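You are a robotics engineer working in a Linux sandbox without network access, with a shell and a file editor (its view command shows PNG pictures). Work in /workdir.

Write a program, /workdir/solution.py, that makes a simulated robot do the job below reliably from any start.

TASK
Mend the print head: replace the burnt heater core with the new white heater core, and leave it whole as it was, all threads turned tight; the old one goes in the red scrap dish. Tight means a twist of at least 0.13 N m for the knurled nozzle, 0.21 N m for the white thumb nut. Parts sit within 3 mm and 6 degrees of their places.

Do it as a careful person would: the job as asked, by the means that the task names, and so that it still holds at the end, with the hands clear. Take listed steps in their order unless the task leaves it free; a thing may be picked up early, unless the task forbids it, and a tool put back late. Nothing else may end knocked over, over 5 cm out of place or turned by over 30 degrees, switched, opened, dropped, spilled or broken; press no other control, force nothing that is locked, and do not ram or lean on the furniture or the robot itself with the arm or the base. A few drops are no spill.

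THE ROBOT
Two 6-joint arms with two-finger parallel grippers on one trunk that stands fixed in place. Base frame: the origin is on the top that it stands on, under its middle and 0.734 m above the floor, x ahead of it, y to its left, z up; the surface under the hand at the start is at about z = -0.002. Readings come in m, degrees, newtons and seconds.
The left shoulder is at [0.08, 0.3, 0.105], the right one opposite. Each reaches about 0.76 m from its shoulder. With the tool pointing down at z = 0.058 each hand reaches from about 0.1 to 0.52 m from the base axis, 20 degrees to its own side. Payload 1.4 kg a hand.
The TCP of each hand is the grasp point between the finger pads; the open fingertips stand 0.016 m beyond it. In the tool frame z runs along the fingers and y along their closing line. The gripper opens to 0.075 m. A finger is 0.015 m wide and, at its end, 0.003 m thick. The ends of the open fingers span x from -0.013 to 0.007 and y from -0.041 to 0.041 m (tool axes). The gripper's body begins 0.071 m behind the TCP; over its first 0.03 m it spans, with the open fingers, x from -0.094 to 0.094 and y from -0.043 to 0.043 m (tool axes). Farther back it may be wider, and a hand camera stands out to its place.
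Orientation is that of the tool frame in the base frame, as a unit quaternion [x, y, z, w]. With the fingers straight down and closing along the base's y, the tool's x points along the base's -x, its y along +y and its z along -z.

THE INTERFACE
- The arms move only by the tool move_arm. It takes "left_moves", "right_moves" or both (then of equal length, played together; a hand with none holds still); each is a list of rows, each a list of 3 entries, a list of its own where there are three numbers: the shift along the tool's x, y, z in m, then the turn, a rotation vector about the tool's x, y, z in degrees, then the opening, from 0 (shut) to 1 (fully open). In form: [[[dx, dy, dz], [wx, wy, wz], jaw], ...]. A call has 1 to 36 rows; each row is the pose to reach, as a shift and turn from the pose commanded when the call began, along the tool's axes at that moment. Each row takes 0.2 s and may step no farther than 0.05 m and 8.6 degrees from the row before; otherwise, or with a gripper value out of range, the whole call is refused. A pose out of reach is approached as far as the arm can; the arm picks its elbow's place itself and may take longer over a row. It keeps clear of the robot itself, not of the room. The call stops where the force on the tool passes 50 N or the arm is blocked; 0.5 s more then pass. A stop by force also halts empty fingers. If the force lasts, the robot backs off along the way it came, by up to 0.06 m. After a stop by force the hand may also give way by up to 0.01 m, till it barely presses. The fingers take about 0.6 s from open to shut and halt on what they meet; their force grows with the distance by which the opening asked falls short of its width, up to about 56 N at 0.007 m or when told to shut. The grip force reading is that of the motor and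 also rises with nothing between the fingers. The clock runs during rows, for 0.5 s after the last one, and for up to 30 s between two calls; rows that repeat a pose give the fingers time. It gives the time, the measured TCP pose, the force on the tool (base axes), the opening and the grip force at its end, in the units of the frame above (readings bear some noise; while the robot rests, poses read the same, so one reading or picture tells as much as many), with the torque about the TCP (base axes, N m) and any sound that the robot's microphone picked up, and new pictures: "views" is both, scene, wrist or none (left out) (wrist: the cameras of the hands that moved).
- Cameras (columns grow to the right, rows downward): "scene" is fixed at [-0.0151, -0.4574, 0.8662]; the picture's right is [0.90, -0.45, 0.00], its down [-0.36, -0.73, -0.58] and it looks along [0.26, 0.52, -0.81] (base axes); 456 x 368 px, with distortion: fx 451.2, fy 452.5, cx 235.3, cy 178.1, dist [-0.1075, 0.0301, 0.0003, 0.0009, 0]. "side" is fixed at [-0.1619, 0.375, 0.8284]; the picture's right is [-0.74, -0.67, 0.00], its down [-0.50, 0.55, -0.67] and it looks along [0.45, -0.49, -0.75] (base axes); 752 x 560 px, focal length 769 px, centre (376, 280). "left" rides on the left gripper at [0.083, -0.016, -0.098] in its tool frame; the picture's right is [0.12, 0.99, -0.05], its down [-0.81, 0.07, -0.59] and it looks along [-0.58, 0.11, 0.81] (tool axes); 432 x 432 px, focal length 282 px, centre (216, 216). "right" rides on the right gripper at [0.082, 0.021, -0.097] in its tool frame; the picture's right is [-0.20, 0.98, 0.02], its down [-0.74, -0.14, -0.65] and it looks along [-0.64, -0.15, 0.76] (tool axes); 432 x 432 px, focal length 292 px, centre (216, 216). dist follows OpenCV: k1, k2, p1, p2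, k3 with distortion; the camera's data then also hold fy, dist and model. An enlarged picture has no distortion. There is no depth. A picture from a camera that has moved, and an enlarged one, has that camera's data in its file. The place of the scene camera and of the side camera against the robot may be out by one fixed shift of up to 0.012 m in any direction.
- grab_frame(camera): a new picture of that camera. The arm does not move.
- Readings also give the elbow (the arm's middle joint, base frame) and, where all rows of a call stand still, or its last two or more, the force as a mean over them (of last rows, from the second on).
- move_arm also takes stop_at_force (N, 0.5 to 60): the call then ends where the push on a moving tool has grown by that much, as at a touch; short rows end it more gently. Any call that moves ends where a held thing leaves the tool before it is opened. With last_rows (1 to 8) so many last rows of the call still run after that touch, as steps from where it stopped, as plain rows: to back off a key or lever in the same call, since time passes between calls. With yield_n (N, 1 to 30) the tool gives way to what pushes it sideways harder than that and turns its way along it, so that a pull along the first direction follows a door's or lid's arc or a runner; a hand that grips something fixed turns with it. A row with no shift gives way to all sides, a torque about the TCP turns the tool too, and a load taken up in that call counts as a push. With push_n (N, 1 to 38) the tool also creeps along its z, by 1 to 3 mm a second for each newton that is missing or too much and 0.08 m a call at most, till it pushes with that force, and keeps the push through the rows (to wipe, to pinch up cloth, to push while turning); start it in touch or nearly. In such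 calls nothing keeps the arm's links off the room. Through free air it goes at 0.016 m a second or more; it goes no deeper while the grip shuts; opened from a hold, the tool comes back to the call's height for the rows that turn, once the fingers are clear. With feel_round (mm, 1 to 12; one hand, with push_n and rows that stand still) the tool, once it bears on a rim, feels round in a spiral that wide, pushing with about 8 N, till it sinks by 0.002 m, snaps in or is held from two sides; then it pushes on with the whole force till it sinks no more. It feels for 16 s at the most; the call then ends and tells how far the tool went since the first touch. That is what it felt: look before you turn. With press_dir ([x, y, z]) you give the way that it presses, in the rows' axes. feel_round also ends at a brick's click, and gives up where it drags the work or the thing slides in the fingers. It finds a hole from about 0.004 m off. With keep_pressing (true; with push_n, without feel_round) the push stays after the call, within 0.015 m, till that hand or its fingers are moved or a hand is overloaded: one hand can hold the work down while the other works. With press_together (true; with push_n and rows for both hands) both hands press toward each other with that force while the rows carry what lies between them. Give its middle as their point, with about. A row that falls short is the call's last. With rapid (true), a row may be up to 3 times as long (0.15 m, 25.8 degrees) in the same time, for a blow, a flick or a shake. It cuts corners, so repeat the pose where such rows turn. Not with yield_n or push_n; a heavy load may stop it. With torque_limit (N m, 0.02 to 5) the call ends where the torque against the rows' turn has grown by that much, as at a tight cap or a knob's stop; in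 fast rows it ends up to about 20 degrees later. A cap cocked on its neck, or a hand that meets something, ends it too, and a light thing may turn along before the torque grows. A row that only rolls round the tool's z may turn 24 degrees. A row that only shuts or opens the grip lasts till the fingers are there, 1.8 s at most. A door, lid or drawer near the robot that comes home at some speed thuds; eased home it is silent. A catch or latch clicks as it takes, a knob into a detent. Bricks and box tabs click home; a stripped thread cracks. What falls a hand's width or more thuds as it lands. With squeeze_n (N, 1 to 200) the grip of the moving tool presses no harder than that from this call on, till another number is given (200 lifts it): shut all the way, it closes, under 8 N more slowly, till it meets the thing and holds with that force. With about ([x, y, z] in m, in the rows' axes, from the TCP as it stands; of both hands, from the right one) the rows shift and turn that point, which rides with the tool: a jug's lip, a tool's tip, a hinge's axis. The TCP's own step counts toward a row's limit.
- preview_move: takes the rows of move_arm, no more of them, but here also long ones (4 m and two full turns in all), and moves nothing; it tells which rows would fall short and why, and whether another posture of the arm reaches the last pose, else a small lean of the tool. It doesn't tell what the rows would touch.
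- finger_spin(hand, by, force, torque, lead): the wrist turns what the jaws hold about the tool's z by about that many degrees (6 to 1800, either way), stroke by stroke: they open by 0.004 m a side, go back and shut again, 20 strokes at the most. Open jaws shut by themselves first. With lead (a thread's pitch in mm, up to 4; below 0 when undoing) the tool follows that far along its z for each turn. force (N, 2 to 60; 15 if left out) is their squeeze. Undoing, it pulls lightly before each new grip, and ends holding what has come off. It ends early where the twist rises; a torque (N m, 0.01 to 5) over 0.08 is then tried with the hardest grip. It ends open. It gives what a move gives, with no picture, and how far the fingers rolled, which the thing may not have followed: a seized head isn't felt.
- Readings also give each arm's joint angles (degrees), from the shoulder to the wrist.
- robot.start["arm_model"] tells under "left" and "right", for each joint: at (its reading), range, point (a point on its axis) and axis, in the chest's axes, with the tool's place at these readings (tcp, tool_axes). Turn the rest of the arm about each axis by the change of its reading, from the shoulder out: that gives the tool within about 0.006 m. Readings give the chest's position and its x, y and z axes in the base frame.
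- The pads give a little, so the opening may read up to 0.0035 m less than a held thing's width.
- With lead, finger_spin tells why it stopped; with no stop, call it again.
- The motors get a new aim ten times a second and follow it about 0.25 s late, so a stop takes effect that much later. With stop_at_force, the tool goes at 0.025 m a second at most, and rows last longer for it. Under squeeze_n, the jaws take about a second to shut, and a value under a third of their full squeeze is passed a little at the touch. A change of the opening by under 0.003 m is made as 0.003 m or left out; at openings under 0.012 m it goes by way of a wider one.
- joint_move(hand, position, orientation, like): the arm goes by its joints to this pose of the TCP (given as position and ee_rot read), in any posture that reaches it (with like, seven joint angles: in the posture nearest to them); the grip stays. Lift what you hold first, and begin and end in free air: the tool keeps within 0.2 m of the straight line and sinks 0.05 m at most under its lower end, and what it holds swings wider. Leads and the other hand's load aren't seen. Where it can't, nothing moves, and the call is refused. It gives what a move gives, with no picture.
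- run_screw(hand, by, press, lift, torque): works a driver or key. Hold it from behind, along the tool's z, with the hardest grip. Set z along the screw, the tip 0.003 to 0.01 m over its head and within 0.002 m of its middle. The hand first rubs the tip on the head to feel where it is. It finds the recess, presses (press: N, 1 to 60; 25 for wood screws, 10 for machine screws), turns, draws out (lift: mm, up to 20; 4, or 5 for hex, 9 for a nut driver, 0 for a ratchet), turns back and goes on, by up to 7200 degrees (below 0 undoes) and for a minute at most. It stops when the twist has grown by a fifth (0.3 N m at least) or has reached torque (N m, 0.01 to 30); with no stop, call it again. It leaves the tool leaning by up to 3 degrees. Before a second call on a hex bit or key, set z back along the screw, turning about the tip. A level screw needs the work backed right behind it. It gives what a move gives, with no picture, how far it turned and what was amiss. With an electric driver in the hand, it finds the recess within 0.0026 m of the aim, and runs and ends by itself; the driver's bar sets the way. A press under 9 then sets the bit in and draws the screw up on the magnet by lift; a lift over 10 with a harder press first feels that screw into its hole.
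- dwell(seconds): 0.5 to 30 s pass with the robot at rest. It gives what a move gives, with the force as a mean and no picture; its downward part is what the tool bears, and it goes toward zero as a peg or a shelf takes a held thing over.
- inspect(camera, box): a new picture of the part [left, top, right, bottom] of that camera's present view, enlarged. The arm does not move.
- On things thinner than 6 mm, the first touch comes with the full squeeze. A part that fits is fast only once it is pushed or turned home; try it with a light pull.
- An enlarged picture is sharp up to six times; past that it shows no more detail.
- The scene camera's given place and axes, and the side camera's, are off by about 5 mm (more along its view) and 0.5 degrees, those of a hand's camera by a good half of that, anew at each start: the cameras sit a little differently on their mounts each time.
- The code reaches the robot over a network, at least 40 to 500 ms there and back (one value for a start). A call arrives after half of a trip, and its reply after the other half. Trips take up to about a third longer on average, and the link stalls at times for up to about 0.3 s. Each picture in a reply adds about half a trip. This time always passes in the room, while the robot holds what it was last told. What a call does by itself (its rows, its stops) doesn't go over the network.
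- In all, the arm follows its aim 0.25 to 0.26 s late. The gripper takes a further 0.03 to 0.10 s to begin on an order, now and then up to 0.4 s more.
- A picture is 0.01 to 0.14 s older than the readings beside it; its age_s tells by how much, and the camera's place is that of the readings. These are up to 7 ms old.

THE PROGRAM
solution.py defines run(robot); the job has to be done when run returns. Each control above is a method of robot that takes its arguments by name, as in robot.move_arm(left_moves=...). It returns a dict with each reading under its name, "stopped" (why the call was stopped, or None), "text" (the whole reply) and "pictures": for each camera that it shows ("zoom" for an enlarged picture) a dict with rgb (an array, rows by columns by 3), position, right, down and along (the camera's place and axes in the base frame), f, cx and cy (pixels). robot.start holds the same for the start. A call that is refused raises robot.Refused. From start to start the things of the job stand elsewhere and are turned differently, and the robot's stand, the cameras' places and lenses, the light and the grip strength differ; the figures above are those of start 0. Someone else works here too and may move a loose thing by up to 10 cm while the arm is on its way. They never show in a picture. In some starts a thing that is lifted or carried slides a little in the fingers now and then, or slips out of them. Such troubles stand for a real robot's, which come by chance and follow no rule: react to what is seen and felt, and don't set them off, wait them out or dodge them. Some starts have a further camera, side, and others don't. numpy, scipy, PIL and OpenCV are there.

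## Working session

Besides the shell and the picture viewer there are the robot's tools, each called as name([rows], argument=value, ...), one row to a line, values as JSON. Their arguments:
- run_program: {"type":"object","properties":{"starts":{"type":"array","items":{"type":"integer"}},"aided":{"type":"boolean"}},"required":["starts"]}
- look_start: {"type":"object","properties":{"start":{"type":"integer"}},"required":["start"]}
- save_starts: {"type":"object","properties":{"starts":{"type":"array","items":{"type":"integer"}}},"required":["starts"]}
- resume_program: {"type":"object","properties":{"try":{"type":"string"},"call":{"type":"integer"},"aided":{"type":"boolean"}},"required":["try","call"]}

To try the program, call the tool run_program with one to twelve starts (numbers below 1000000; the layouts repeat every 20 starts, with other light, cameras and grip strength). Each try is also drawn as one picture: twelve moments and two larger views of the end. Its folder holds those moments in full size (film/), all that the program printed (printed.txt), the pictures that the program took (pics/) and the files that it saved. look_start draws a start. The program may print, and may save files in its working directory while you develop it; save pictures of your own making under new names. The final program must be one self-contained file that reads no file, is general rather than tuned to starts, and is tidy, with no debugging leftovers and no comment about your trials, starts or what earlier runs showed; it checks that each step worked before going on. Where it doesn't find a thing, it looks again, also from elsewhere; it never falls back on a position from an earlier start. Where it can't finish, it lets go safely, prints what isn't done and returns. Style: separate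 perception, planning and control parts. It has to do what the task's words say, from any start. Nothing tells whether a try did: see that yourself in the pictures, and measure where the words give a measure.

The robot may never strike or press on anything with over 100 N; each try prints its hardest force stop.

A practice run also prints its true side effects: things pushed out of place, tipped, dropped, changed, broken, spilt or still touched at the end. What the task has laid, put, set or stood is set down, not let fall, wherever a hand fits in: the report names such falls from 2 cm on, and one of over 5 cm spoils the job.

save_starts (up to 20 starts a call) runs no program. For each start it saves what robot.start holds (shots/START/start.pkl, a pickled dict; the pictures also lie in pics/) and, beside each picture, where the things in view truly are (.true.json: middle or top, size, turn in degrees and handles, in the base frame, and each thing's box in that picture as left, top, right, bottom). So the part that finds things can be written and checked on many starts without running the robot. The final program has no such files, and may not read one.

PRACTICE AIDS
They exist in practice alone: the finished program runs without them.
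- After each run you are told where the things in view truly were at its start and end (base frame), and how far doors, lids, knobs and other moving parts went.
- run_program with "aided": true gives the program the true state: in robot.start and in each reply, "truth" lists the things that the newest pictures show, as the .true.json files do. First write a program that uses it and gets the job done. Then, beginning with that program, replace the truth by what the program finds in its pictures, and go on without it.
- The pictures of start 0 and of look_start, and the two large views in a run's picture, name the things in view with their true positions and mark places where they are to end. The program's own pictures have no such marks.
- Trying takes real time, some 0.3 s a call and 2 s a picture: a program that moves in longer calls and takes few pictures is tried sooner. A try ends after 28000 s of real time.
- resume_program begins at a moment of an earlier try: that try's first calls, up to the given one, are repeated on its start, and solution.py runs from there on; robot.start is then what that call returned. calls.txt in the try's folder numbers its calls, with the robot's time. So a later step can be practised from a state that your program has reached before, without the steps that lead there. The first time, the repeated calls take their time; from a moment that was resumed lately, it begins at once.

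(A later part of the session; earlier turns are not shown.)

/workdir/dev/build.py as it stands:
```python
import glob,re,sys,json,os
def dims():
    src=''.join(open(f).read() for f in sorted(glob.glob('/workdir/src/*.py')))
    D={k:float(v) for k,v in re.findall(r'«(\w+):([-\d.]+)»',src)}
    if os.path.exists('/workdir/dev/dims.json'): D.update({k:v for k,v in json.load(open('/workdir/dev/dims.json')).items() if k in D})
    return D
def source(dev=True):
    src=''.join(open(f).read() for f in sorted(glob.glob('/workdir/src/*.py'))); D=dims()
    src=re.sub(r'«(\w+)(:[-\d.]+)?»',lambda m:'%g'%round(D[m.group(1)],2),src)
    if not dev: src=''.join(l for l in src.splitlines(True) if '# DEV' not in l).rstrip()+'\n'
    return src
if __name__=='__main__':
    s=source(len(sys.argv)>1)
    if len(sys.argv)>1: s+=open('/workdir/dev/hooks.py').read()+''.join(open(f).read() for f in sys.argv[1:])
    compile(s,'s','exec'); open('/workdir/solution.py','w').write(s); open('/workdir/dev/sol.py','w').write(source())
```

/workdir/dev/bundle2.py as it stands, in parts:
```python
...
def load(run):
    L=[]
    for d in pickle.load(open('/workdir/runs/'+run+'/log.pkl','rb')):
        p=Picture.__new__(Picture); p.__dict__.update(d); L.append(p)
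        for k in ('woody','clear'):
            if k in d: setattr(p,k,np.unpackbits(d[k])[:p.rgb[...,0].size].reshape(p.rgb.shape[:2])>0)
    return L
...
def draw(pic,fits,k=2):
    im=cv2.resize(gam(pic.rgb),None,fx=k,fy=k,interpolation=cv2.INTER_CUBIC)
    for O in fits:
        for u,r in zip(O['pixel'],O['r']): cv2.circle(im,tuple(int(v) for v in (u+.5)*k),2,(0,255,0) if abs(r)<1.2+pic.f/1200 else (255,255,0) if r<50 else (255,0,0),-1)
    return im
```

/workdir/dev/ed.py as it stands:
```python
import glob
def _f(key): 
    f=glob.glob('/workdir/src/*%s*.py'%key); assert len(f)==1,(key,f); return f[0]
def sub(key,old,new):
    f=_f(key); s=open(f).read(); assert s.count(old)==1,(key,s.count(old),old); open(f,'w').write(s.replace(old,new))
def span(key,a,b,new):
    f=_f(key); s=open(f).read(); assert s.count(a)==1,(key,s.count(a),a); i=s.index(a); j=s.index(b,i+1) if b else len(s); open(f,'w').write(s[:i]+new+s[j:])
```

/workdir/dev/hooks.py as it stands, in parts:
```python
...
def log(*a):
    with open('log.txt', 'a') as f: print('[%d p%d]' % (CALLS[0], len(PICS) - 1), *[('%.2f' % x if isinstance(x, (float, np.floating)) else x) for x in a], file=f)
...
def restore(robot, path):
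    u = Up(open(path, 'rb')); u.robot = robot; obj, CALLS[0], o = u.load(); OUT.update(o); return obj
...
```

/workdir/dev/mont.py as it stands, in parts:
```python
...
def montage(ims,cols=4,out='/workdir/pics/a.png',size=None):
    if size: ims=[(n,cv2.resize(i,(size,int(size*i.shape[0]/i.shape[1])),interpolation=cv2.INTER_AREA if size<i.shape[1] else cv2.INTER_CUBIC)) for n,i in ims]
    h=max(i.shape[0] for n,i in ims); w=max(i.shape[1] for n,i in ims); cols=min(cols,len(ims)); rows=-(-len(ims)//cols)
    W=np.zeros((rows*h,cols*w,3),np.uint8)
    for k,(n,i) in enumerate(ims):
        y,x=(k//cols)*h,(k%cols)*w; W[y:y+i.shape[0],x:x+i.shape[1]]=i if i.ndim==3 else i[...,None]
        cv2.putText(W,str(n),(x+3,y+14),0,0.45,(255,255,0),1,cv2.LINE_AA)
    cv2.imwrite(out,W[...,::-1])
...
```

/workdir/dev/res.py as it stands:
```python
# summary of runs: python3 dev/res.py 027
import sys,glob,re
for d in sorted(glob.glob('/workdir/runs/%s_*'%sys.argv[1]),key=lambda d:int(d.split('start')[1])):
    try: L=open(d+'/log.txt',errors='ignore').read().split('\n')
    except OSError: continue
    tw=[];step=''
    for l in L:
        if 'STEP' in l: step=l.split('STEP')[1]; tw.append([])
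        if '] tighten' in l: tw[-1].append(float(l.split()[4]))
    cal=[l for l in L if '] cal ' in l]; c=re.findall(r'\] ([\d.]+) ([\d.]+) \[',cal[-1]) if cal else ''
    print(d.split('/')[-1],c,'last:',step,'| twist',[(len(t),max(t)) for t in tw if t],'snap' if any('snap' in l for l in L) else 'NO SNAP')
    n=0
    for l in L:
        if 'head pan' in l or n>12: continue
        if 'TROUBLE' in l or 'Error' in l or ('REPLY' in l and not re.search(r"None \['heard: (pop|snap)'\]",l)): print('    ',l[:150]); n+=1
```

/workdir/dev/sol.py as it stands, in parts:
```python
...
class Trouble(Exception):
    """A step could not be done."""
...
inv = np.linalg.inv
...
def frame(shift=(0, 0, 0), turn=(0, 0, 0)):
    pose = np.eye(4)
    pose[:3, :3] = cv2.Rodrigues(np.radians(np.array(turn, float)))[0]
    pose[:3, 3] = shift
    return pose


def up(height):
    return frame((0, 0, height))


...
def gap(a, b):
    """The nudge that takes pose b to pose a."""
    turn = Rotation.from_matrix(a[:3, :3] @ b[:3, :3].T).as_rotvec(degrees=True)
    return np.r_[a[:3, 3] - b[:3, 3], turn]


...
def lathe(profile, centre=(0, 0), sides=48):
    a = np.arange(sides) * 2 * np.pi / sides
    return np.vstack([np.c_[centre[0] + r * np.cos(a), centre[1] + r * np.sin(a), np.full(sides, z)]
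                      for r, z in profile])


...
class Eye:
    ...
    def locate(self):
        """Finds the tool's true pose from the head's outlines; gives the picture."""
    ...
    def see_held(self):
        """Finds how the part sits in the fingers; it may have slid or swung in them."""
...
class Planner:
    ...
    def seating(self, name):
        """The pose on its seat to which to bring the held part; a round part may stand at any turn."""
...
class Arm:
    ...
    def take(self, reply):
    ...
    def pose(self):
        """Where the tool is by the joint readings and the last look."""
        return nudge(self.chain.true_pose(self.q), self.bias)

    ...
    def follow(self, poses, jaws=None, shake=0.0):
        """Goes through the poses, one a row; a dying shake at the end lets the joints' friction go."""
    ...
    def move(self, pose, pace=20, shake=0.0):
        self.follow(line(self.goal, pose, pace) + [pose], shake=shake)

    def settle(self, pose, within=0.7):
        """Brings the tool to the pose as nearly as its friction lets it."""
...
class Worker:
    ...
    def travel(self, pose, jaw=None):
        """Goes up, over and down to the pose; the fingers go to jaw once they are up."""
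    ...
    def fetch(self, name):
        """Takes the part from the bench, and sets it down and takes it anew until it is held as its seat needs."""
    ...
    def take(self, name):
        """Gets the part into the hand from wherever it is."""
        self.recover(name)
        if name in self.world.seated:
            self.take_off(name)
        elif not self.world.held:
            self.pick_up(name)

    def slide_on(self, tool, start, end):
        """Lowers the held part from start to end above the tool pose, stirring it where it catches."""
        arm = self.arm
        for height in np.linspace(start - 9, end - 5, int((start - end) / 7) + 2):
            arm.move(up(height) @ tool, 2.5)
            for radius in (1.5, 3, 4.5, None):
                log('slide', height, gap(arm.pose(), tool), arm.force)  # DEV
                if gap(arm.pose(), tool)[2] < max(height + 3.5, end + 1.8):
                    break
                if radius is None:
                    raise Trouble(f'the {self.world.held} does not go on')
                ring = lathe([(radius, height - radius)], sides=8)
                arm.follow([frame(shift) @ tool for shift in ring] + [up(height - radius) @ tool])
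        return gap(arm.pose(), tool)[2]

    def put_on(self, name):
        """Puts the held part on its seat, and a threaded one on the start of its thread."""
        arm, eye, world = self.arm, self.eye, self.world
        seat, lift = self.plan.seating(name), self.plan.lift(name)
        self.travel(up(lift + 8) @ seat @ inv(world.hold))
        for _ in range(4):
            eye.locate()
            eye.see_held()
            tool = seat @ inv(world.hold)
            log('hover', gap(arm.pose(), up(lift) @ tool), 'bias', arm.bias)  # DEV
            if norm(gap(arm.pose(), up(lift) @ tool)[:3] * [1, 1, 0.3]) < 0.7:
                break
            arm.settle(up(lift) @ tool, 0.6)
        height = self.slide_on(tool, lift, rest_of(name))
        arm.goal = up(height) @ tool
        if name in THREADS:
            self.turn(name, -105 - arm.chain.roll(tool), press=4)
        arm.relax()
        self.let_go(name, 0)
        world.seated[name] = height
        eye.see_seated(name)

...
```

```bash
cd /workdir && cat > dev/e3.py <<'E'
def slide2(self, tool, start, end, new):
    arm = self.arm; n = 0
    for height in np.linspace(start - 9, end - 5, int((start - end) / 7) + 2):
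        arm.move(up(height) @ tool, 2.5)
        for radius in (1.5, 3, 4.5, None):
            stuck = gap(arm.pose(), tool)[2]
            if stuck < max(height + 3.5, end + 1.8): break
            if radius is None: return 'FAIL %.1f' % stuck
            n += 1
            if new:
                ring = [(0, 0, stuck + 2)] * 2 + list(lathe([(radius + 1, stuck - 2.5), (radius, height - radius)], sides=8))
            else: ring = lathe([(radius, height - radius)], sides=8)
            arm.follow([frame(shift) @ tool for shift in ring] + [up(height - radius) @ tool])
    return n
def main(robot):
    job = restore(robot, '/workdir/runs/031_start412/ck_10.pkl'); w = job.worker; arm, eye, world = w.arm, w.eye, w.world; arm.take(robot.start)
    name = 'cover'; w.fetch(name)
    seat, lift = w.plan.seating(name), w.plan.lift(name)
    w.travel(up(lift + 8) @ seat @ inv(world.hold))
    for shift in lathe([(1.2, 0)], sides=6):
        eye.locate(); eye.see_held(); res = []
        for new in (0, 1, 0, 1):
            tool = frame(shift) @ seat @ inv(world.hold)
            arm.settle(up(lift) @ tool, 0.6)
            res.append(slide2(w, tool, lift, 0, new))
            arm.move(up(lift) @ tool, 6)
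        log('RES', shift, res, arm.opening)
E
python3 dev/build.py dev/e3.py
```

```text
(no output)
```

resume_program(try="031_start412", call=366)

```text
start 412: the program ran to its end; ended at 1503 s after 293 calls; force stops 0; side effects: ph sock is still touched; picture: runs/032_start412/film.png
truly, at the start (base frame, m): white heater core middle [0.249, 0.092, 0.0], turned 77.0 degrees; black fan duct middle [0.218, -0.095, 0.072], turned -98.0 degrees; silicone cover middle [0.219, -0.084, 0.075], turned -98.0 degrees; white thumb nut middle [0.215, -0.119, 0.083], turned -164.0 degrees; red scrap dish top [0.092, -0.099, -0.002], turned -121.0 degrees; print head leaflet middle [0.473, -0.244, 0.11], turned -90.0 degrees; control board leaflet middle [0.56, 0.301, 0.11], turned -98.0 degrees; stepper driver middle [0.397, 0.42, -0.001], turned -59.0 degrees; stepper driver middle [0.341, 0.438, -0.001], turned -74.0 degrees; fan bracket middle [0.345, 0.155, 0.002], turned -43.0 degrees; blue heat sink middle [0.239, 0.285, 0.006], turned -92.0 degrees; blue heat sink middle [0.241, 0.329, 0.006], turned -92.0 degrees; heat sink strip middle [0.24, 0.352, -0.003], turned -92.0 degrees; blue heat sink middle [0.242, 0.374, 0.006], turned -92.0 degrees; yellow thumb nut middle [0.232, 0.143, 0.0], turned -84.0 degrees; red scrap dish middle [0.092, -0.099, 0.004], turned -121.0 degrees
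truly, at the end (base frame, m): white heater core middle [0.22, -0.084, 0.069], turned 50.0 degrees; black fan duct middle [0.254, -0.257, -0.001], turned -60.0 degrees; knurled nozzle middle [0.219, -0.084, 0.081], turned 87.0 degrees; silicone cover middle [0.219, -0.086, 0.103], turned -98.0 degrees; white thumb nut middle [0.158, 0.035, 0.0], turned 40.0 degrees; burnt heater core middle [0.093, -0.103, 0.003], turned 138.0 degrees; red scrap dish top [0.092, -0.099, -0.002], turned -121.0 degrees; red scrap dish middle [0.092, -0.099, 0.004], turned -121.0 degrees; yellow thumb nut middle [0.232, 0.143, 0.0], turned -84.0 degrees; fan bracket middle [0.345, 0.155, 0.002], turned -43.0 degrees; print head leaflet middle [0.473, -0.244, 0.11], turned -90.0 degrees; yellow thumb nut middle [0.247, 0.216, 0.0], turned -89.0 degrees; blue heat sink middle [0.239, 0.285, 0.006], turned -92.0 degrees; blue heat sink middle [0.241, 0.329, 0.006], turned -92.0 degrees; blue heat sink middle [0.242, 0.374, 0.006], turned -92.0 degrees; control board leaflet middle [0.56, 0.301, 0.11], turned -98.0 degrees
```

```bash
cd /workdir && d=$(ls -d runs/032*); grep "RES\|Error\|REPLY" $d/log.txt | cut -c1-200
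```

```text
[432 p5] RES [1.2 0.  0. ] ['FAIL 9.5', 3, 'FAIL 9.3', 4] 23.40
[478 p7] RES [0.6  1.04 0.  ] [0, 1, 1, 0] 23.40
[521 p9] RES [-0.6   1.04  0.  ] [1, 0, 1, 0] 23.40
[562 p11] RES [-1.2  0.   0. ] [1, 0, 0, 0] 23.40
[610 p13] RES [-0.6  -1.04  0.  ] ['FAIL 9.5', 0, 0, 2] 23.40
[659 p15] RES [ 0.6  -1.04  0.  ] [2, 2, 2, 2] 23.40
```

```bash
cd /workdir/dev && cat > _e.py <<'E'
from ed import *
span('60_',"    def slide_on(","    def put_on(",'''    def slide_on(self, tool, start, end):
        """Lowers the held part from start to end above the tool pose; where it catches, stirs it
        lightly and then more firmly.  Gives the height that it gets to."""
        arm = self.arm
        for height in np.linspace(start - 9, end - 5, int((start - end) / 7) + 2):
            arm.move(up(height) @ tool, 2.5)
            for radius in (1.5, 3, 4.5, None):
                reached = gap(arm.pose(), tool)[2]
                log('slide', height, gap(arm.pose(), tool), arm.force)  # DEV
                if reached < max(height + 3.5, end + 1.8):
                    break
                if radius is None:
                    raise Trouble(f'the {self.world.held} does not go on')
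                rings = lathe([(radius + 1, reached - 2.5), (radius, height - radius)], sides=8)
                shifts = [(0, 0, reached + 2)] * 2 + [*rings, (0, 0, height - radius)]
                arm.follow([frame(shift) @ tool for shift in shifts])
        return reached

''')
E
python3 _e.py; cd ..; python3 dev/build.py dev/full.py && python3 dev/check.py; cat dev/e2.py; grep -l "left the tool" runs/0[23]*/log.txt | while read f; do grep "TROUBLE a move was cut short (stopped" $f | sed "s|.*\['|$f [|" | cut -c1-140; done; ls -d runs/02[4-8]_* runs/03[01]_* | wc -l
```

```text
undefined self in top
long lines [] lines 1858
# dev: lets parts go on purpose, to try the recovery
N = int(os.getcwd().split('start')[-1]); DONE = set(); rng = np.random.default_rng(N)
def let_fall(w):
    w.arm.play([w.arm.aim] * 2, [w.arm.opening + 8] * 2); w.arm.grip(0); log('DROPPED', w.world.held); raise Slip('test')
_set_down = Worker.set_down
def set_down(w, tool):
    name = w.world.held
    if N % 2 == 0 and name in ('nut', 'cover', 'nozzle') and name not in DONE:
        DONE.add(name); w.arm.move(up(45) @ tool); w.arm.move(pinch(tool[:3, 3] + [0, 0, 25], w.arm.chain.bearing(tool[:3, 3]), 62)); let_fall(w)
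    return _set_down(w, tool)
Worker.set_down = set_down
_pick = Worker.pick_up
def pick_up(w, name):
    r = _pick(w, name)
    if N % 2 == 0 and name == 'new core' and name not in DONE:
        DONE.add(name); tool = w.plan.setting_down(w.plan.parking_spots()); w.travel(up(45) @ tool)
        w.arm.move(pinch(tool[:3, 3] + [0, 0, 25], w.arm.chain.bearing(tool[:3, 3]), 70)); let_fall(w)
    return r
Worker.pick_up = pick_up
_take_off = Worker.take_off
def take_off(w, name):
    _take_off(w, name)
    if N % 2 == 1 and name not in DONE and (name == 'duct' or N % 4 == 1):
        DONE.add(name); a = rng.uniform(0, 360); d = 0 if N % 4 == 1 else rng.uniform(15, 50)
        w.arm.move(frame(apply(spin(a), (d, 0, 5 * (d > 0)))) @ w.arm.goal); log('offset', a, d); let_fall(w)
Worker.take_off = take_off
if N % 2: STOP = '8'
runs/027_start3/log.txt [install', 'screw_down', 'turn', 'follow', 'play', 'play']
runs/027_start3/log.txt [install', 'screw_down', 'turn', 'follow', 'play', 'play']
runs/027_start3/log.txt [install', 'screw_down', 'turn', 'follow', 'play', 'play']
runs/027_start7/log.txt [install', 'screw_down', 'turn', 'follow', 'play', 'play']
runs/027_start7/log.txt [install', 'screw_down', 'turn', 'follow', 'play', 'play']
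runs/027_start7/log.txt [install', 'screw_down', 'turn', 'follow', 'play', 'play']
runs/028_start106/log.txt [install', 'put_on', 'travel', 'follow', 'play', 'play']
runs/028_start117/log.txt [remove', 'park', 'set_down', 'move', 'follow', 'play', 'play']
runs/031_start416/log.txt [remove', 'park', 'set_down', 'move', 'follow', 'play', 'play']
54
```

run_program(starts=[52000,52022,52043,52064,52085,52107,52128,52149,52170,52193,52219,52233])

```text
start 52000: the program ran to its end; ended at 1086 s after 580 calls; force stops 0; side effects: none; picture: runs/033_start52000/film.png
truly, at the start (base frame, m): white heater core middle [0.224, 0.083, 0.004], turned 162.0 degrees; black fan duct middle [0.293, -0.03, 0.085], turned -84.0 degrees; silicone cover middle [0.291, -0.017, 0.088], turned -84.0 degrees; white thumb nut middle [0.295, -0.058, 0.097], turned 180.0 degrees; red scrap dish top [0.216, -0.106, 0.002], turned 23.0 degrees; fan bracket middle [0.341, 0.295, 0.007], turned -15.0 degrees; yellow thumb nut middle [0.251, 0.264, 0.004], turned -116.0 degrees; silica bead jar middle [0.55, -0.385, 0.059], turned -154.0 degrees; yellow thumb nut middle [0.25, 0.361, 0.004], turned -100.0 degrees; control board leaflet middle [0.554, 0.507, 0.141], turned -84.0 degrees; blue heat sink middle [0.203, 0.44, 0.011], turned -63.0 degrees; red scrap dish middle [0.216, -0.106, 0.01], turned 23.0 degrees; blue heat sink middle [0.18, 0.485, 0.011], turned -63.0 degrees; print head leaflet middle [0.513, 0.003, 0.141], turned -87.0 degrees; red honeycomb divider middle [0.714, -0.354, 0.17], turned 58.0 degrees; heat sink strip middle [0.166, 0.507, 0.001], turned -63.0 degrees
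truly, at the end (base frame, m): white heater core middle [0.291, -0.017, 0.081], turned 161.0 degrees; black fan duct middle [0.293, -0.03, 0.085], turned -85.0 degrees; knurled nozzle middle [0.291, -0.017, 0.095], turned -77.0 degrees; silicone cover middle [0.291, -0.017, 0.088], turned -88.0 degrees; white thumb nut middle [0.295, -0.058, 0.096], turned -73.0 degrees; burnt heater core middle [0.218, -0.108, 0.008], turned -54.0 degrees; red scrap dish top [0.216, -0.106, 0.002], turned 23.0 degrees; fan bracket middle [0.341, 0.295, 0.007], turned -15.0 degrees; yellow thumb nut middle [0.25, 0.361, 0.004], turned -100.0 degrees; print head leaflet middle [0.513, 0.003, 0.141], turned -87.0 degrees; red scrap dish middle [0.216, -0.106, 0.01], turned 23.0 degrees; blue heat sink middle [0.203, 0.44, 0.011], turned -63.0 degrees; control board leaflet middle [0.554, 0.507, 0.141], turned -84.0 degrees; blue heat sink middle [0.18, 0.485, 0.011], turned -63.0 degrees; heat sink strip middle [0.166, 0.507, 0.001], turned -63.0 degrees; blue heat sink middle [0.156, 0.531, 0.011], turned -63.0 degrees

start 52022: the program ran to its end; ended at 1105 s after 592 calls; force stops 0; side effects: none; picture: runs/033_start52022/film.png
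truly, at the start (base frame, m): white heater core middle [0.153, -0.042, -0.003], turned -171.0 degrees; black fan duct middle [0.257, -0.113, 0.082], turned -89.0 degrees; silicone cover middle [0.256, -0.101, 0.086], turned -89.0 degrees; white thumb nut middle [0.256, -0.139, 0.096], turned -60.0 degrees; red scrap dish top [0.289, 0.023, -0.005], turned 143.0 degrees; fan bracket middle [0.334, 0.232, 0.0], turned 42.0 degrees; control board leaflet middle [0.563, 0.373, 0.134], turned -89.0 degrees; blue heat sink middle [0.243, 0.312, 0.004], turned -63.0 degrees; print head leaflet middle [0.553, -0.155, 0.134], turned -82.0 degrees; blue heat sink middle [0.221, 0.354, 0.004], turned -63.0 degrees; heat sink strip middle [0.208, 0.375, -0.006], turned -63.0 degrees; blue heat sink middle [0.199, 0.397, 0.004], turned -63.0 degrees; stepper driver middle [0.384, 0.517, -0.004], turned -48.0 degrees; blue heat sink middle [0.177, 0.44, 0.004], turned -63.0 degrees; yellow thumb nut middle [0.171, 0.168, -0.002], turned -115.0 degrees; stepper driver middle [0.219, 0.5, -0.004], turned -136.0 degrees
truly, at the end (base frame, m): white heater core middle [0.256, -0.101, 0.078], turned -137.0 degrees; black fan duct middle [0.257, -0.114, 0.083], turned -89.0 degrees; knurled nozzle middle [0.256, -0.101, 0.093], turned -92.0 degrees; silicone cover middle [0.256, -0.101, 0.086], turned -86.0 degrees; white thumb nut middle [0.256, -0.139, 0.095], turned -72.0 degrees; burnt heater core middle [0.289, 0.023, 0.001], turned -170.0 degrees; red scrap dish top [0.289, 0.023, -0.005], turned 143.0 degrees; blue heat sink middle [0.243, 0.312, 0.004], turned -63.0 degrees; fan bracket middle [0.334, 0.232, 0.0], turned 42.0 degrees; control board leaflet middle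 [0.563, 0.373, 0.134], turned -89.0 degrees; blue heat sink middle [0.221, 0.354, 0.004], turned -63.0 degrees; blue heat sink middle [0.199, 0.397, 0.004], turned -63.0 degrees; heat sink strip middle [0.208, 0.375, -0.006], turned -63.0 degrees; blue heat sink middle [0.177, 0.44, 0.004], turned -63.0 degrees; yellow thumb nut middle [0.171, 0.168, -0.002], turned -115.0 degrees; red scrap dish middle [0.289, 0.023, 0.002], turned 143.0 degrees

start 52043: the program ran to its end; ended at 1219 s after 608 calls; force stops 0; side effects: none; picture: runs/033_start52043/film.png
truly, at the start (base frame, m): white heater core middle [0.328, -0.11, 0.002], turned -172.0 degrees; black fan duct middle [0.277, -0.033, 0.077], turned -78.0 degrees; silicone cover middle [0.274, -0.021, 0.08], turned -78.0 degrees; white thumb nut middle [0.281, -0.057, 0.088], turned -78.0 degrees; red scrap dish top [0.177, 0.026, 0.0], turned 180.0 degrees; fan bracket middle [0.276, 0.239, 0.005], turned 44.0 degrees; control board leaflet middle [0.479, 0.474, 0.119], turned -77.0 degrees; yellow thumb nut middle [0.192, 0.212, 0.002], turned -78.0 degrees; blue heat sink middle [0.178, 0.34, 0.008], turned -78.0 degrees; blue heat sink middle [0.168, 0.384, 0.008], turned -78.0 degrees; heat sink strip middle [0.162, 0.406, 0.0], turned -78.0 degrees; red honeycomb divider middle [0.677, -0.37, 0.156], turned -16.0 degrees; blue heat sink middle [0.159, 0.429, 0.008], turned -78.0 degrees; print head leaflet middle [0.549, -0.039, 0.119], turned -61.0 degrees; stepper driver middle [0.206, 0.497, 0.001], turned -26.0 degrees; blue heat sink middle [0.15, 0.473, 0.008], turned -78.0 degrees
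truly, at the end (base frame, m): white heater core middle [0.274, -0.021, 0.073], turned 116.0 degrees; black fan duct middle [0.277, -0.033, 0.077], turned -78.0 degrees; knurled nozzle middle [0.274, -0.021, 0.086], turned -40.0 degrees; silicone cover middle [0.274, -0.021, 0.08], turned -80.0 degrees; white thumb nut middle [0.281, -0.057, 0.088], turned 79.0 degrees; burnt heater core middle [0.178, 0.029, 0.006], turned -16.0 degrees; red scrap dish top [0.177, 0.026, 0.0], turned 180.0 degrees; fan bracket middle [0.276, 0.239, 0.005], turned 44.0 degrees; control board leaflet middle [0.479, 0.474, 0.119], turned -77.0 degrees; blue heat sink middle [0.178, 0.34, 0.008], turned -78.0 degrees; yellow thumb nut middle [0.192, 0.212, 0.002], turned -78.0 degrees; blue heat sink middle [0.168, 0.384, 0.008], turned -78.0 degrees; heat sink strip middle [0.162, 0.406, 0.0], turned -78.0 degrees; blue heat sink middle [0.159, 0.429, 0.008], turned -78.0 degrees; red scrap dish middle [0.177, 0.026, 0.007], turned 180.0 degrees; stepper driver middle [0.206, 0.497, 0.001], turned -26.0 degrees

start 52064: the program ran to its end; ended at 1061 s after 588 calls; force stops 0; side effects: none; picture: runs/033_start52064/film.png
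truly, at the start (base frame, m): white heater core middle [0.465, 0.286, 0.001], turned -174.0 degrees; black fan duct middle [0.345, 0.167, 0.079], turned -149.0 degrees; knurled nozzle middle [0.356, 0.174, 0.09], turned 13.0 degrees; silicone cover middle [0.356, 0.174, 0.082], turned -149.0 degrees; white thumb nut middle [0.321, 0.153, 0.091], turned 163.0 degrees; red scrap dish top [0.201, 0.219, 0.0], turned -179.0 degrees; yellow thumb nut middle [0.519, 0.314, 0.002], turned -104.0 degrees; red scrap dish middle [0.201, 0.219, 0.007], turned -179.0 degrees; yellow thumb nut middle [0.612, 0.335, 0.002], turned -131.0 degrees; alcohol spray bottle middle [0.539, 0.504, 0.111], turned -80.0 degrees; print head leaflet middle [0.427, -0.053, 0.14], turned -157.0 degrees; fan bracket middle [0.677, 0.26, 0.004], turned -88.0 degrees; blue heat sink middle [0.666, 0.464, 0.008], turned 178.0 degrees; blue heat sink middle [0.718, 0.462, 0.008], turned 178.0 degrees; heat sink strip middle [0.744, 0.463, -0.001], turned 178.0 degrees; blue heat sink middle [0.769, 0.46, 0.008], turned 178.0 degrees
truly, at the end (base frame, m): white heater core middle [0.356, 0.174, 0.076], turned 110.0 degrees; black fan duct middle [0.345, 0.167, 0.08], turned -149.0 degrees; knurled nozzle middle [0.356, 0.174, 0.089], turned -92.0 degrees; silicone cover middle [0.356, 0.174, 0.082], turned -152.0 degrees; white thumb nut middle [0.321, 0.153, 0.091], turned -24.0 degrees; red scrap dish top [0.201, 0.219, 0.0], turned -179.0 degrees; print head leaflet middle [0.427, -0.053, 0.14], turned -157.0 degrees; red scrap dish middle [0.201, 0.219, 0.007], turned -179.0 degrees

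start 52085: the program ran to its end; ended at 969 s after 543 calls; force stops 0; side effects: none; picture: runs/033_start52085/film.png
truly, at the start (base frame, m): white heater core middle [0.249, -0.206, -0.003], turned -131.0 degrees; black fan duct middle [0.24, -0.08, 0.072], turned -97.0 degrees; silicone cover middle [0.241, -0.069, 0.075], turned -97.0 degrees; white thumb nut middle [0.236, -0.105, 0.083], turned -115.0 degrees; red scrap dish top [0.245, 0.083, -0.005], turned -151.0 degrees; print head leaflet middle [0.494, -0.201, 0.113], turned -100.0 degrees; control board leaflet middle [0.575, 0.329, 0.113], turned -97.0 degrees; yellow thumb nut middle [0.255, 0.275, -0.003], turned -136.0 degrees; fan bracket middle [0.389, 0.148, 0.0], turned -45.0 degrees; stepper driver middle [0.443, 0.462, -0.004], turned -56.0 degrees; yellow thumb nut middle [0.269, 0.181, -0.003], turned -97.0 degrees; blue heat sink middle [0.223, 0.363, 0.004], turned -116.0 degrees; blue heat sink middle [0.242, 0.404, 0.004], turned -116.0 degrees; blue heat sink middle [0.203, 0.322, 0.004], turned -116.0 degrees; heat sink strip middle [0.211, 0.343, -0.005], turned -116.0 degrees; blue heat sink middle [0.183, 0.281, 0.004], turned -116.0 degrees
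truly, at the end (base frame, m): white heater core middle [0.241, -0.068, 0.068], turned -31.0 degrees; black fan duct middle [0.24, -0.081, 0.072], turned -97.0 degrees; knurled nozzle middle [0.241, -0.069, 0.081], turned 99.0 degrees; silicone cover middle [0.241, -0.069, 0.075], turned -96.0 degrees; white thumb nut middle [0.236, -0.105, 0.082], turned 65.0 degrees; red scrap dish top [0.245, 0.083, -0.005], turned -151.0 degrees; yellow thumb nut middle [0.255, 0.275, -0.003], turned -136.0 degrees; blue heat sink middle [0.223, 0.363, 0.004], turned -116.0 degrees; blue heat sink middle [0.203, 0.322, 0.004], turned -116.0 degrees; blue heat sink middle [0.242, 0.404, 0.004], turned -116.0 degrees; control board leaflet middle [0.575, 0.329, 0.113], turned -97.0 degrees; blue heat sink middle [0.183, 0.281, 0.004], turned -116.0 degrees; yellow thumb nut middle [0.269, 0.181, -0.003], turned -97.0 degrees; heat sink strip middle [0.211, 0.343, -0.005], turned -116.0 degrees; fan bracket middle [0.389, 0.148, 0.0], turned -45.0 degrees; stepper driver middle [0.286, 0.469, -0.004], turned -69.0 degrees

start 52107: the program ran to its end; ended at 1111 s after 605 calls; force stops 0; side effects: none; picture: runs/033_start52107/film.png
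truly, at the start (base frame, m): white heater core middle [0.447, 0.3, 0.002], turned -163.0 degrees; black fan duct middle [0.27, 0.12, 0.074], turned -167.0 degrees; silicone cover middle [0.281, 0.123, 0.077], turned -167.0 degrees; white thumb nut middle [0.246, 0.116, 0.085], turned -167.0 degrees; red scrap dish top [0.26, 0.273, 0.0], turned -126.0 degrees; yellow thumb nut middle [0.47, 0.19, 0.002], turned -126.0 degrees; red scrap dish middle [0.26, 0.273, 0.006], turned -126.0 degrees; print head leaflet middle [0.331, -0.13, 0.128], turned -165.0 degrees; yellow thumb nut middle [0.512, 0.212, 0.002], turned 172.0 degrees; silica bead jar middle [0.615, 0.356, 0.051], turned 165.0 degrees; blue heat sink middle [0.651, 0.245, 0.008], turned -147.0 degrees; fan bracket middle [0.604, 0.095, 0.005], turned -67.0 degrees; blue heat sink middle [0.688, 0.269, 0.008], turned -147.0 degrees; heat sink strip middle [0.706, 0.283, 0.0], turned -147.0 degrees; blue heat sink middle [0.725, 0.294, 0.008], turned -147.0 degrees; blue heat sink middle [0.762, 0.318, 0.008], turned -147.0 degrees
truly, at the end (base frame, m): black fan duct middle [0.269, 0.12, 0.074], turned -167.0 degrees; knurled nozzle middle [0.281, 0.123, 0.083], turned -46.0 degrees; silicone cover middle [0.281, 0.123, 0.077], turned -168.0 degrees; white thumb nut middle [0.246, 0.116, 0.085], turned -118.0 degrees; burnt heater core middle [0.255, 0.272, 0.005], turned 150.0 degrees; red scrap dish top [0.26, 0.273, 0.0], turned -126.0 degrees; print head leaflet middle [0.331, -0.13, 0.128], turned -165.0 degrees; red scrap dish middle [0.26, 0.273, 0.006], turned -126.0 degrees

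start 52128: the program ran to its end; ended at 1055 s after 549 calls; force stops 0; side effects: none; picture: runs/033_start52128/film.png
truly, at the start (base frame, m): white heater core middle [0.352, -0.111, 0.001], turned 163.0 degrees; black fan duct middle [0.214, -0.092, 0.086], turned -99.0 degrees; silicone cover middle [0.215, -0.081, 0.089], turned -99.0 degrees; white thumb nut middle [0.209, -0.117, 0.1], turned 3.0 degrees; red scrap dish top [0.124, -0.013, -0.001], turned -129.0 degrees; control board leaflet middle [0.563, 0.3, 0.113], turned -99.0 degrees; fan bracket middle [0.336, 0.195, 0.004], turned -47.0 degrees; stepper driver middle [0.337, 0.414, 0.001], turned -132.0 degrees; blue heat sink middle [0.252, 0.311, 0.009], turned -99.0 degrees; print head leaflet middle [0.503, -0.154, 0.113], turned -92.0 degrees; blue heat sink middle [0.258, 0.356, 0.009], turned -99.0 degrees; heat sink strip middle [0.253, 0.334, -0.001], turned -99.0 degrees; stepper driver middle [0.439, 0.465, 0.001], turned -79.0 degrees; orange honeycomb basket middle [0.277, -0.477, 0.06], turned 80.0 degrees; yellow thumb nut middle [0.278, 0.129, 0.002], turned -124.0 degrees; yellow thumb nut middle [0.197, 0.208, 0.002], turned -120.0 degrees
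truly, at the end (base frame, m): white heater core middle [0.215, -0.08, 0.082], turned -159.0 degrees; black fan duct middle [0.214, -0.093, 0.086], turned -98.0 degrees; silicone cover middle [0.215, -0.081, 0.089], turned -98.0 degrees; white thumb nut middle [0.209, -0.117, 0.098], turned -1.0 degrees; burnt heater core middle [0.126, -0.014, 0.005], turned 178.0 degrees; red scrap dish top [0.124, -0.013, -0.001], turned -129.0 degrees; blue heat sink middle [0.252, 0.311, 0.009], turned -99.0 degrees; blue heat sink middle [0.245, 0.266, 0.009], turned -99.0 degrees; blue heat sink middle [0.258, 0.356, 0.009], turned -99.0 degrees; heat sink strip middle [0.253, 0.334, -0.001], turned -99.0 degrees; fan bracket middle [0.336, 0.195, 0.004], turned -47.0 degrees; control board leaflet middle [0.563, 0.3, 0.113], turned -99.0 degrees; stepper driver middle [0.337, 0.414, 0.001], turned -132.0 degrees; yellow thumb nut middle [0.278, 0.129, 0.002], turned -124.0 degrees; stepper driver middle [0.439, 0.465, 0.001], turned -79.0 degrees; stepper driver middle [0.38, 0.496, 0.001], turned -143.0 degrees

start 52149: the program ran to its end; ended at 1283 s after 574 calls; force stops 0; side effects: none; picture: runs/033_start52149/film.png
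truly, at the start (base frame, m): white heater core middle [0.397, 0.194, -0.004], turned 80.0 degrees; black fan duct middle [0.4, 0.111, 0.079], turned -166.0 degrees; silicone cover middle [0.412, 0.114, 0.082], turned -166.0 degrees; white thumb nut middle [0.374, 0.105, 0.091], turned -166.0 degrees; red scrap dish top [0.312, 0.302, -0.006], turned -2.0 degrees; red scrap dish middle [0.312, 0.302, 0.002], turned -2.0 degrees; print head leaflet middle [0.381, -0.159, 0.137], turned -179.0 degrees; yellow thumb nut middle [0.662, 0.229, -0.003], turned -151.0 degrees; yellow thumb nut middle [0.728, 0.261, -0.003], turned -153.0 degrees; fan bracket middle [0.692, 0.063, -0.001], turned -21.0 degrees
truly, at the end (base frame, m): black fan duct middle [0.399, 0.11, 0.079], turned -166.0 degrees; knurled nozzle middle [0.412, 0.114, 0.089], turned -160.0 degrees; silicone cover middle [0.412, 0.114, 0.082], turned -152.0 degrees; white thumb nut middle [0.374, 0.105, 0.091], turned -74.0 degrees; burnt heater core middle [0.307, 0.3, 0.001], turned 162.0 degrees; red scrap dish top [0.312, 0.302, -0.006], turned -2.0 degrees; print head leaflet middle [0.381, -0.159, 0.137], turned -179.0 degrees; red scrap dish middle [0.312, 0.302, 0.002], turned -2.0 degrees

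start 52170: the program ran to its end; ended at 1189 s after 529 calls; force stops 0; side effects: none; picture: runs/033_start52170/film.png
truly, at the start (base frame, m): white heater core middle [0.282, 0.557, 0.002], turned 128.0 degrees; black fan duct middle [0.394, 0.352, 0.076], turned -145.0 degrees; knurled nozzle middle [0.403, 0.359, 0.086], turned 6.0 degrees; silicone cover middle [0.403, 0.359, 0.079], turned -145.0 degrees; white thumb nut middle [0.373, 0.338, 0.089], turned 103.0 degrees; red scrap dish top [0.229, 0.334, 0.0], turned -56.0 degrees; print head leaflet middle [0.428, 0.111, 0.116], turned -141.0 degrees; red scrap dish middle [0.229, 0.334, 0.007], turned -56.0 degrees; alcohol spray bottle middle [0.47, 0.533, 0.106], turned 168.0 degrees; fan bracket middle [0.653, 0.398, 0.005], turned -7.0 degrees; yellow thumb nut middle [0.567, 0.572, 0.002], turned -162.0 degrees; silica bead jar middle [0.569, -0.011, 0.053], turned -146.0 degrees; distilled water bottle middle [0.745, 0.212, 0.09], turned 115.0 degrees; yellow thumb nut middle [0.655, 0.541, 0.002], turned -162.0 degrees
truly, at the end (base frame, m): white heater core middle [0.403, 0.359, 0.073], turned 147.0 degrees; black fan duct middle [0.394, 0.351, 0.077], turned -145.0 degrees; knurled nozzle middle [0.403, 0.359, 0.086], turned 146.0 degrees; silicone cover middle [0.403, 0.359, 0.079], turned -162.0 degrees; white thumb nut middle [0.373, 0.338, 0.087], turned -64.0 degrees; burnt heater core middle [0.227, 0.334, 0.006], turned -98.0 degrees; red scrap dish top [0.229, 0.334, 0.0], turned -56.0 degrees; alcohol spray bottle middle [0.47, 0.533, 0.106], turned 168.0 degrees; print head leaflet middle [0.428, 0.111, 0.116], turned -141.0 degrees; red scrap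 dish middle [0.229, 0.334, 0.007], turned -56.0 degrees

start 52193: the program ran to its end; ended at 1186 s after 583 calls; force stops 0; side effects: none; picture: runs/033_start52193/film.png
truly, at the start (base frame, m): white heater core middle [0.26, 0.278, -0.003], turned -97.0 degrees; black fan duct middle [0.287, 0.164, 0.086], turned -96.0 degrees; silicone cover middle [0.287, 0.177, 0.09], turned -96.0 degrees; white thumb nut middle [0.283, 0.136, 0.1], turned 81.0 degrees; red scrap dish top [0.162, 0.052, -0.005], turned -79.0 degrees; fan bracket middle [0.399, 0.446, 0.001], turned -35.0 degrees; print head leaflet middle [0.52, 0.107, 0.126], turned -89.0 degrees; yellow thumb nut middle [0.287, 0.5, -0.002], turned -73.0 degrees; yellow thumb nut middle [0.263, 0.566, -0.002], turned -136.0 degrees; blue heat sink middle [0.326, 0.612, 0.005], turned -80.0 degrees; red scrap dish middle [0.162, 0.052, 0.002], turned -79.0 degrees; blue heat sink middle [0.317, 0.663, 0.005], turned -80.0 degrees; control board leaflet middle [0.647, 0.636, 0.126], turned -96.0 degrees; heat sink strip middle [0.311, 0.688, -0.005], turned -80.0 degrees
truly, at the end (base frame, m): white heater core middle [0.288, 0.178, 0.082], turned -180.0 degrees; black fan duct middle [0.287, 0.163, 0.086], turned -95.0 degrees; knurled nozzle middle [0.287, 0.177, 0.097], turned -64.0 degrees; silicone cover middle [0.287, 0.177, 0.09], turned -97.0 degrees; white thumb nut middle [0.283, 0.136, 0.099], turned 90.0 degrees; burnt heater core middle [0.163, 0.052, 0.001], turned -75.0 degrees; red scrap dish top [0.162, 0.052, -0.005], turned -79.0 degrees; print head leaflet middle [0.52, 0.107, 0.126], turned -89.0 degrees; red scrap dish middle [0.162, 0.052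, 0.002], turned -79.0 degrees

start 52219: the program ran to its end; ended at 1100 s after 562 calls; force stops 0; side effects: none; picture: runs/033_start52219/film.png
truly, at the start (base frame, m): white heater core middle [0.497, 0.375, 0.006], turned -111.0 degrees; black fan duct middle [0.363, 0.161, 0.099], turned -149.0 degrees; knurled nozzle middle [0.374, 0.168, 0.111], turned -51.0 degrees; silicone cover middle [0.374, 0.168, 0.103], turned -149.0 degrees; white thumb nut middle [0.338, 0.147, 0.114], turned -162.0 degrees; red scrap dish top [0.318, 0.278, 0.003], turned -112.0 degrees; red scrap dish middle [0.318, 0.278, 0.01], turned -112.0 degrees; distilled water bottle middle [0.482, -0.267, 0.101], turned -94.0 degrees; yellow thumb nut middle [0.551, 0.384, 0.006], turned -158.0 degrees; yellow thumb nut middle [0.595, 0.406, 0.006], turned 173.0 degrees; silica bead jar middle [0.476, 0.542, 0.061], turned 86.0 degrees; fan bracket middle [0.617, 0.19, 0.009], turned -50.0 degrees; print head leaflet middle [0.388, -0.038, 0.133], turned -158.0 degrees; alcohol spray bottle middle [0.626, 0.553, 0.119], turned -139.0 degrees; blue heat sink middle [0.705, 0.404, 0.014], turned -115.0 degrees; blue heat sink middle [0.727, 0.452, 0.014], turned -115.0 degrees
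truly, at the end (base frame, m): white heater core middle [0.374, 0.168, 0.095], turned 171.0 degrees; black fan duct middle [0.362, 0.161, 0.1], turned -149.0 degrees; knurled nozzle middle [0.374, 0.168, 0.111], turned -2.0 degrees; silicone cover middle [0.374, 0.168, 0.103], turned -147.0 degrees; white thumb nut middle [0.338, 0.147, 0.113], turned 29.0 degrees; burnt heater core middle [0.316, 0.279, 0.01], turned -160.0 degrees; red scrap dish top [0.318, 0.278, 0.003], turned -112.0 degrees; distilled water bottle middle [0.482, -0.267, 0.101], turned -94.0 degrees; print head leaflet middle [0.388, -0.038, 0.133], turned -158.0 degrees; red scrap dish middle [0.318, 0.278, 0.01], turned -112.0 degrees

start 52233: the program ran to its end; ended at 1377 s after 616 calls; force stops 0; side effects: none; picture: runs/033_start52233/film.png
truly, at the start (base frame, m): white heater core middle [0.26, 0.278, -0.003], turned -97.0 degrees; black fan duct middle [0.287, 0.164, 0.086], turned -96.0 degrees; knurled nozzle middle [0.287, 0.177, 0.098], turned -11.0 degrees; silicone cover middle [0.287, 0.177, 0.09], turned -96.0 degrees; white thumb nut middle [0.283, 0.136, 0.1], turned 81.0 degrees; red scrap dish top [0.162, 0.052, -0.005], turned -79.0 degrees; fan bracket middle [0.399, 0.446, 0.001], turned -35.0 degrees; red honeycomb divider middle [0.505, -0.293, 0.163], turned 159.0 degrees; print head leaflet middle [0.52, 0.107, 0.126], turned -89.0 degrees; distilled water bottle middle [0.207, 0.456, 0.091], turned -26.0 degrees; yellow thumb nut middle [0.287, 0.5, -0.002], turned -73.0 degrees; blue heat sink middle [0.326, 0.612, 0.005], turned -80.0 degrees; red scrap dish middle [0.162, 0.052, 0.002], turned -79.0 degrees; control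 board leaflet middle [0.647, 0.636, 0.126], turned -96.0 degrees; heat sink strip middle [0.311, 0.688, -0.005], turned -80.0 degrees
truly, at the end (base frame, m): white heater core middle [0.288, 0.177, 0.082], turned 45.0 degrees; black fan duct middle [0.287, 0.163, 0.086], turned -96.0 degrees; knurled nozzle middle [0.287, 0.177, 0.097], turned -65.0 degrees; silicone cover middle [0.287, 0.177, 0.09], turned -93.0 degrees; white thumb nut middle [0.283, 0.136, 0.099], turned 75.0 degrees; burnt heater core middle [0.163, 0.05, 0.001], turned -29.0 degrees; red scrap dish top [0.162, 0.052, -0.005], turned -79.0 degrees; red honeycomb divider middle [0.505, -0.293, 0.163], turned 159.0 degrees; print head leaflet middle [0.52, 0.107, 0.126], turned -89.0 degrees; red scrap dish middle [0.162, 0.052, 0.002], turned -79.0 degrees; distilled water bottle middle [0.207, 0.456, 0.091], turned -26.0 degrees
```

```bash
cd /workdir; python3 dev/res.py 033 | cut -c1-150
```

```text
033_start52000 [('102.40', '100.77')] last:  fit the nut | twist [(4, 0.31), (7, 0.43)] snap
033_start52022 [('96.16', '105.72')] last:  fit the nut | twist [(24, 0.33), (6, 0.43)] snap
033_start52043 [('90.32', '93.10')] last:  fit the nut | twist [(22, 0.31), (6, 0.4)] snap
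     [585 p148] REPLY move_arm stopped in row 10 (right hand): the held thing left the tool; the commanded pose is now the measured one ['stopped in r
033_start52064 [('103.51', '96.91')] last:  fit the nut | twist [(18, 0.26), (5, 0.41)] snap
     [274 p75] TROUBLE the new core is not where it was ['install', 'fetch', 'pick_up', 'look_again']
     [563 p154] REPLY move_arm stopped in row 8 (left hand): the held thing left the tool; the commanded pose is now the measured one ['stopped in row
033_start52085 [('91.40', '92.79')] last:  fit the nut | twist [(11, 0.35), (7, 0.42)] snap
033_start52107 [('88.67', '89.57')] last:  fit the nut | twist [(18, 0.24), (9, 0.44)] snap
033_start52128 [('91.29', '104.84')] last:  fit the nut | twist [(5, 0.36), (6, 0.44)] snap
033_start52149 [('97.96', '102.59')] last:  fit the nut | twist [(5, 0.38), (6, 0.41)] snap
     [413 p105] TROUBLE the duct is not where it was ['install', 'fetch', 'pick_up', 'look_again']
     [546 p144] REPLY move_arm stopped in row 14 (left hand): the held thing left the tool; the commanded pose is now the measured one ['stopped in ro
033_start52170 [('91.19', '91.42')] last:  fit the nut | twist [(6, 0.33), (8, 0.4)] snap
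033_start52193 [('103.54', '110.65')] last:  fit the nut | twist [(20, 0.27), (7, 0.4)] snap
033_start52219 [('105.81', '115.71')] last:  fit the nut | twist [(3, 0.34), (2, 0.41)] snap
033_start52233 [('103.64', '110.79')] last:  fit the nut | twist [(11, 0.32), (4, 0.41)] snap
```

```bash
cd /workdir/dev; cat > t27.py <<'E'
from bundle2 import *
ims=[]
for r in sys.argv[1:]:
    P=load(r); i=[k for k,p in enumerate(P) if 'over_dish' in p.name][-1]; ims.append(('%s %d'%(r,i),draw(P[i],[])))
montage(ims,4,size=380)
E
python3 t27.py 031_start418 033_start52064 033_start52085; ls ../runs/033_start52064 ../runs/033_start52064/film; du -sh ../runs; df -h /workdir | tail -1
```

```text
../runs/033_start52064:
calls.txt
ck_0.pkl
ck_1.pkl
ck_10.pkl
ck_11.pkl
ck_12.pkl
ck_2.pkl
ck_3.pkl
ck_4.pkl
ck_5.pkl
ck_6.pkl
ck_7.pkl
ck_8.pkl
ck_9.pkl
film
film.png
log.pkl
log.txt
moves.pkl
pics
printed.txt
solution.py

../runs/033_start52064/film:
00_0s.png
01_35s.png
02_80s.png
03_120s.png
04_175s.png
05_244s.png
06_378s.png
07_526s.png
08_651s.png
09_765s.png
10_944s.png
11_1061s.png
21G	../runs
/dev/vda        252G   23G   59G  28% /
```

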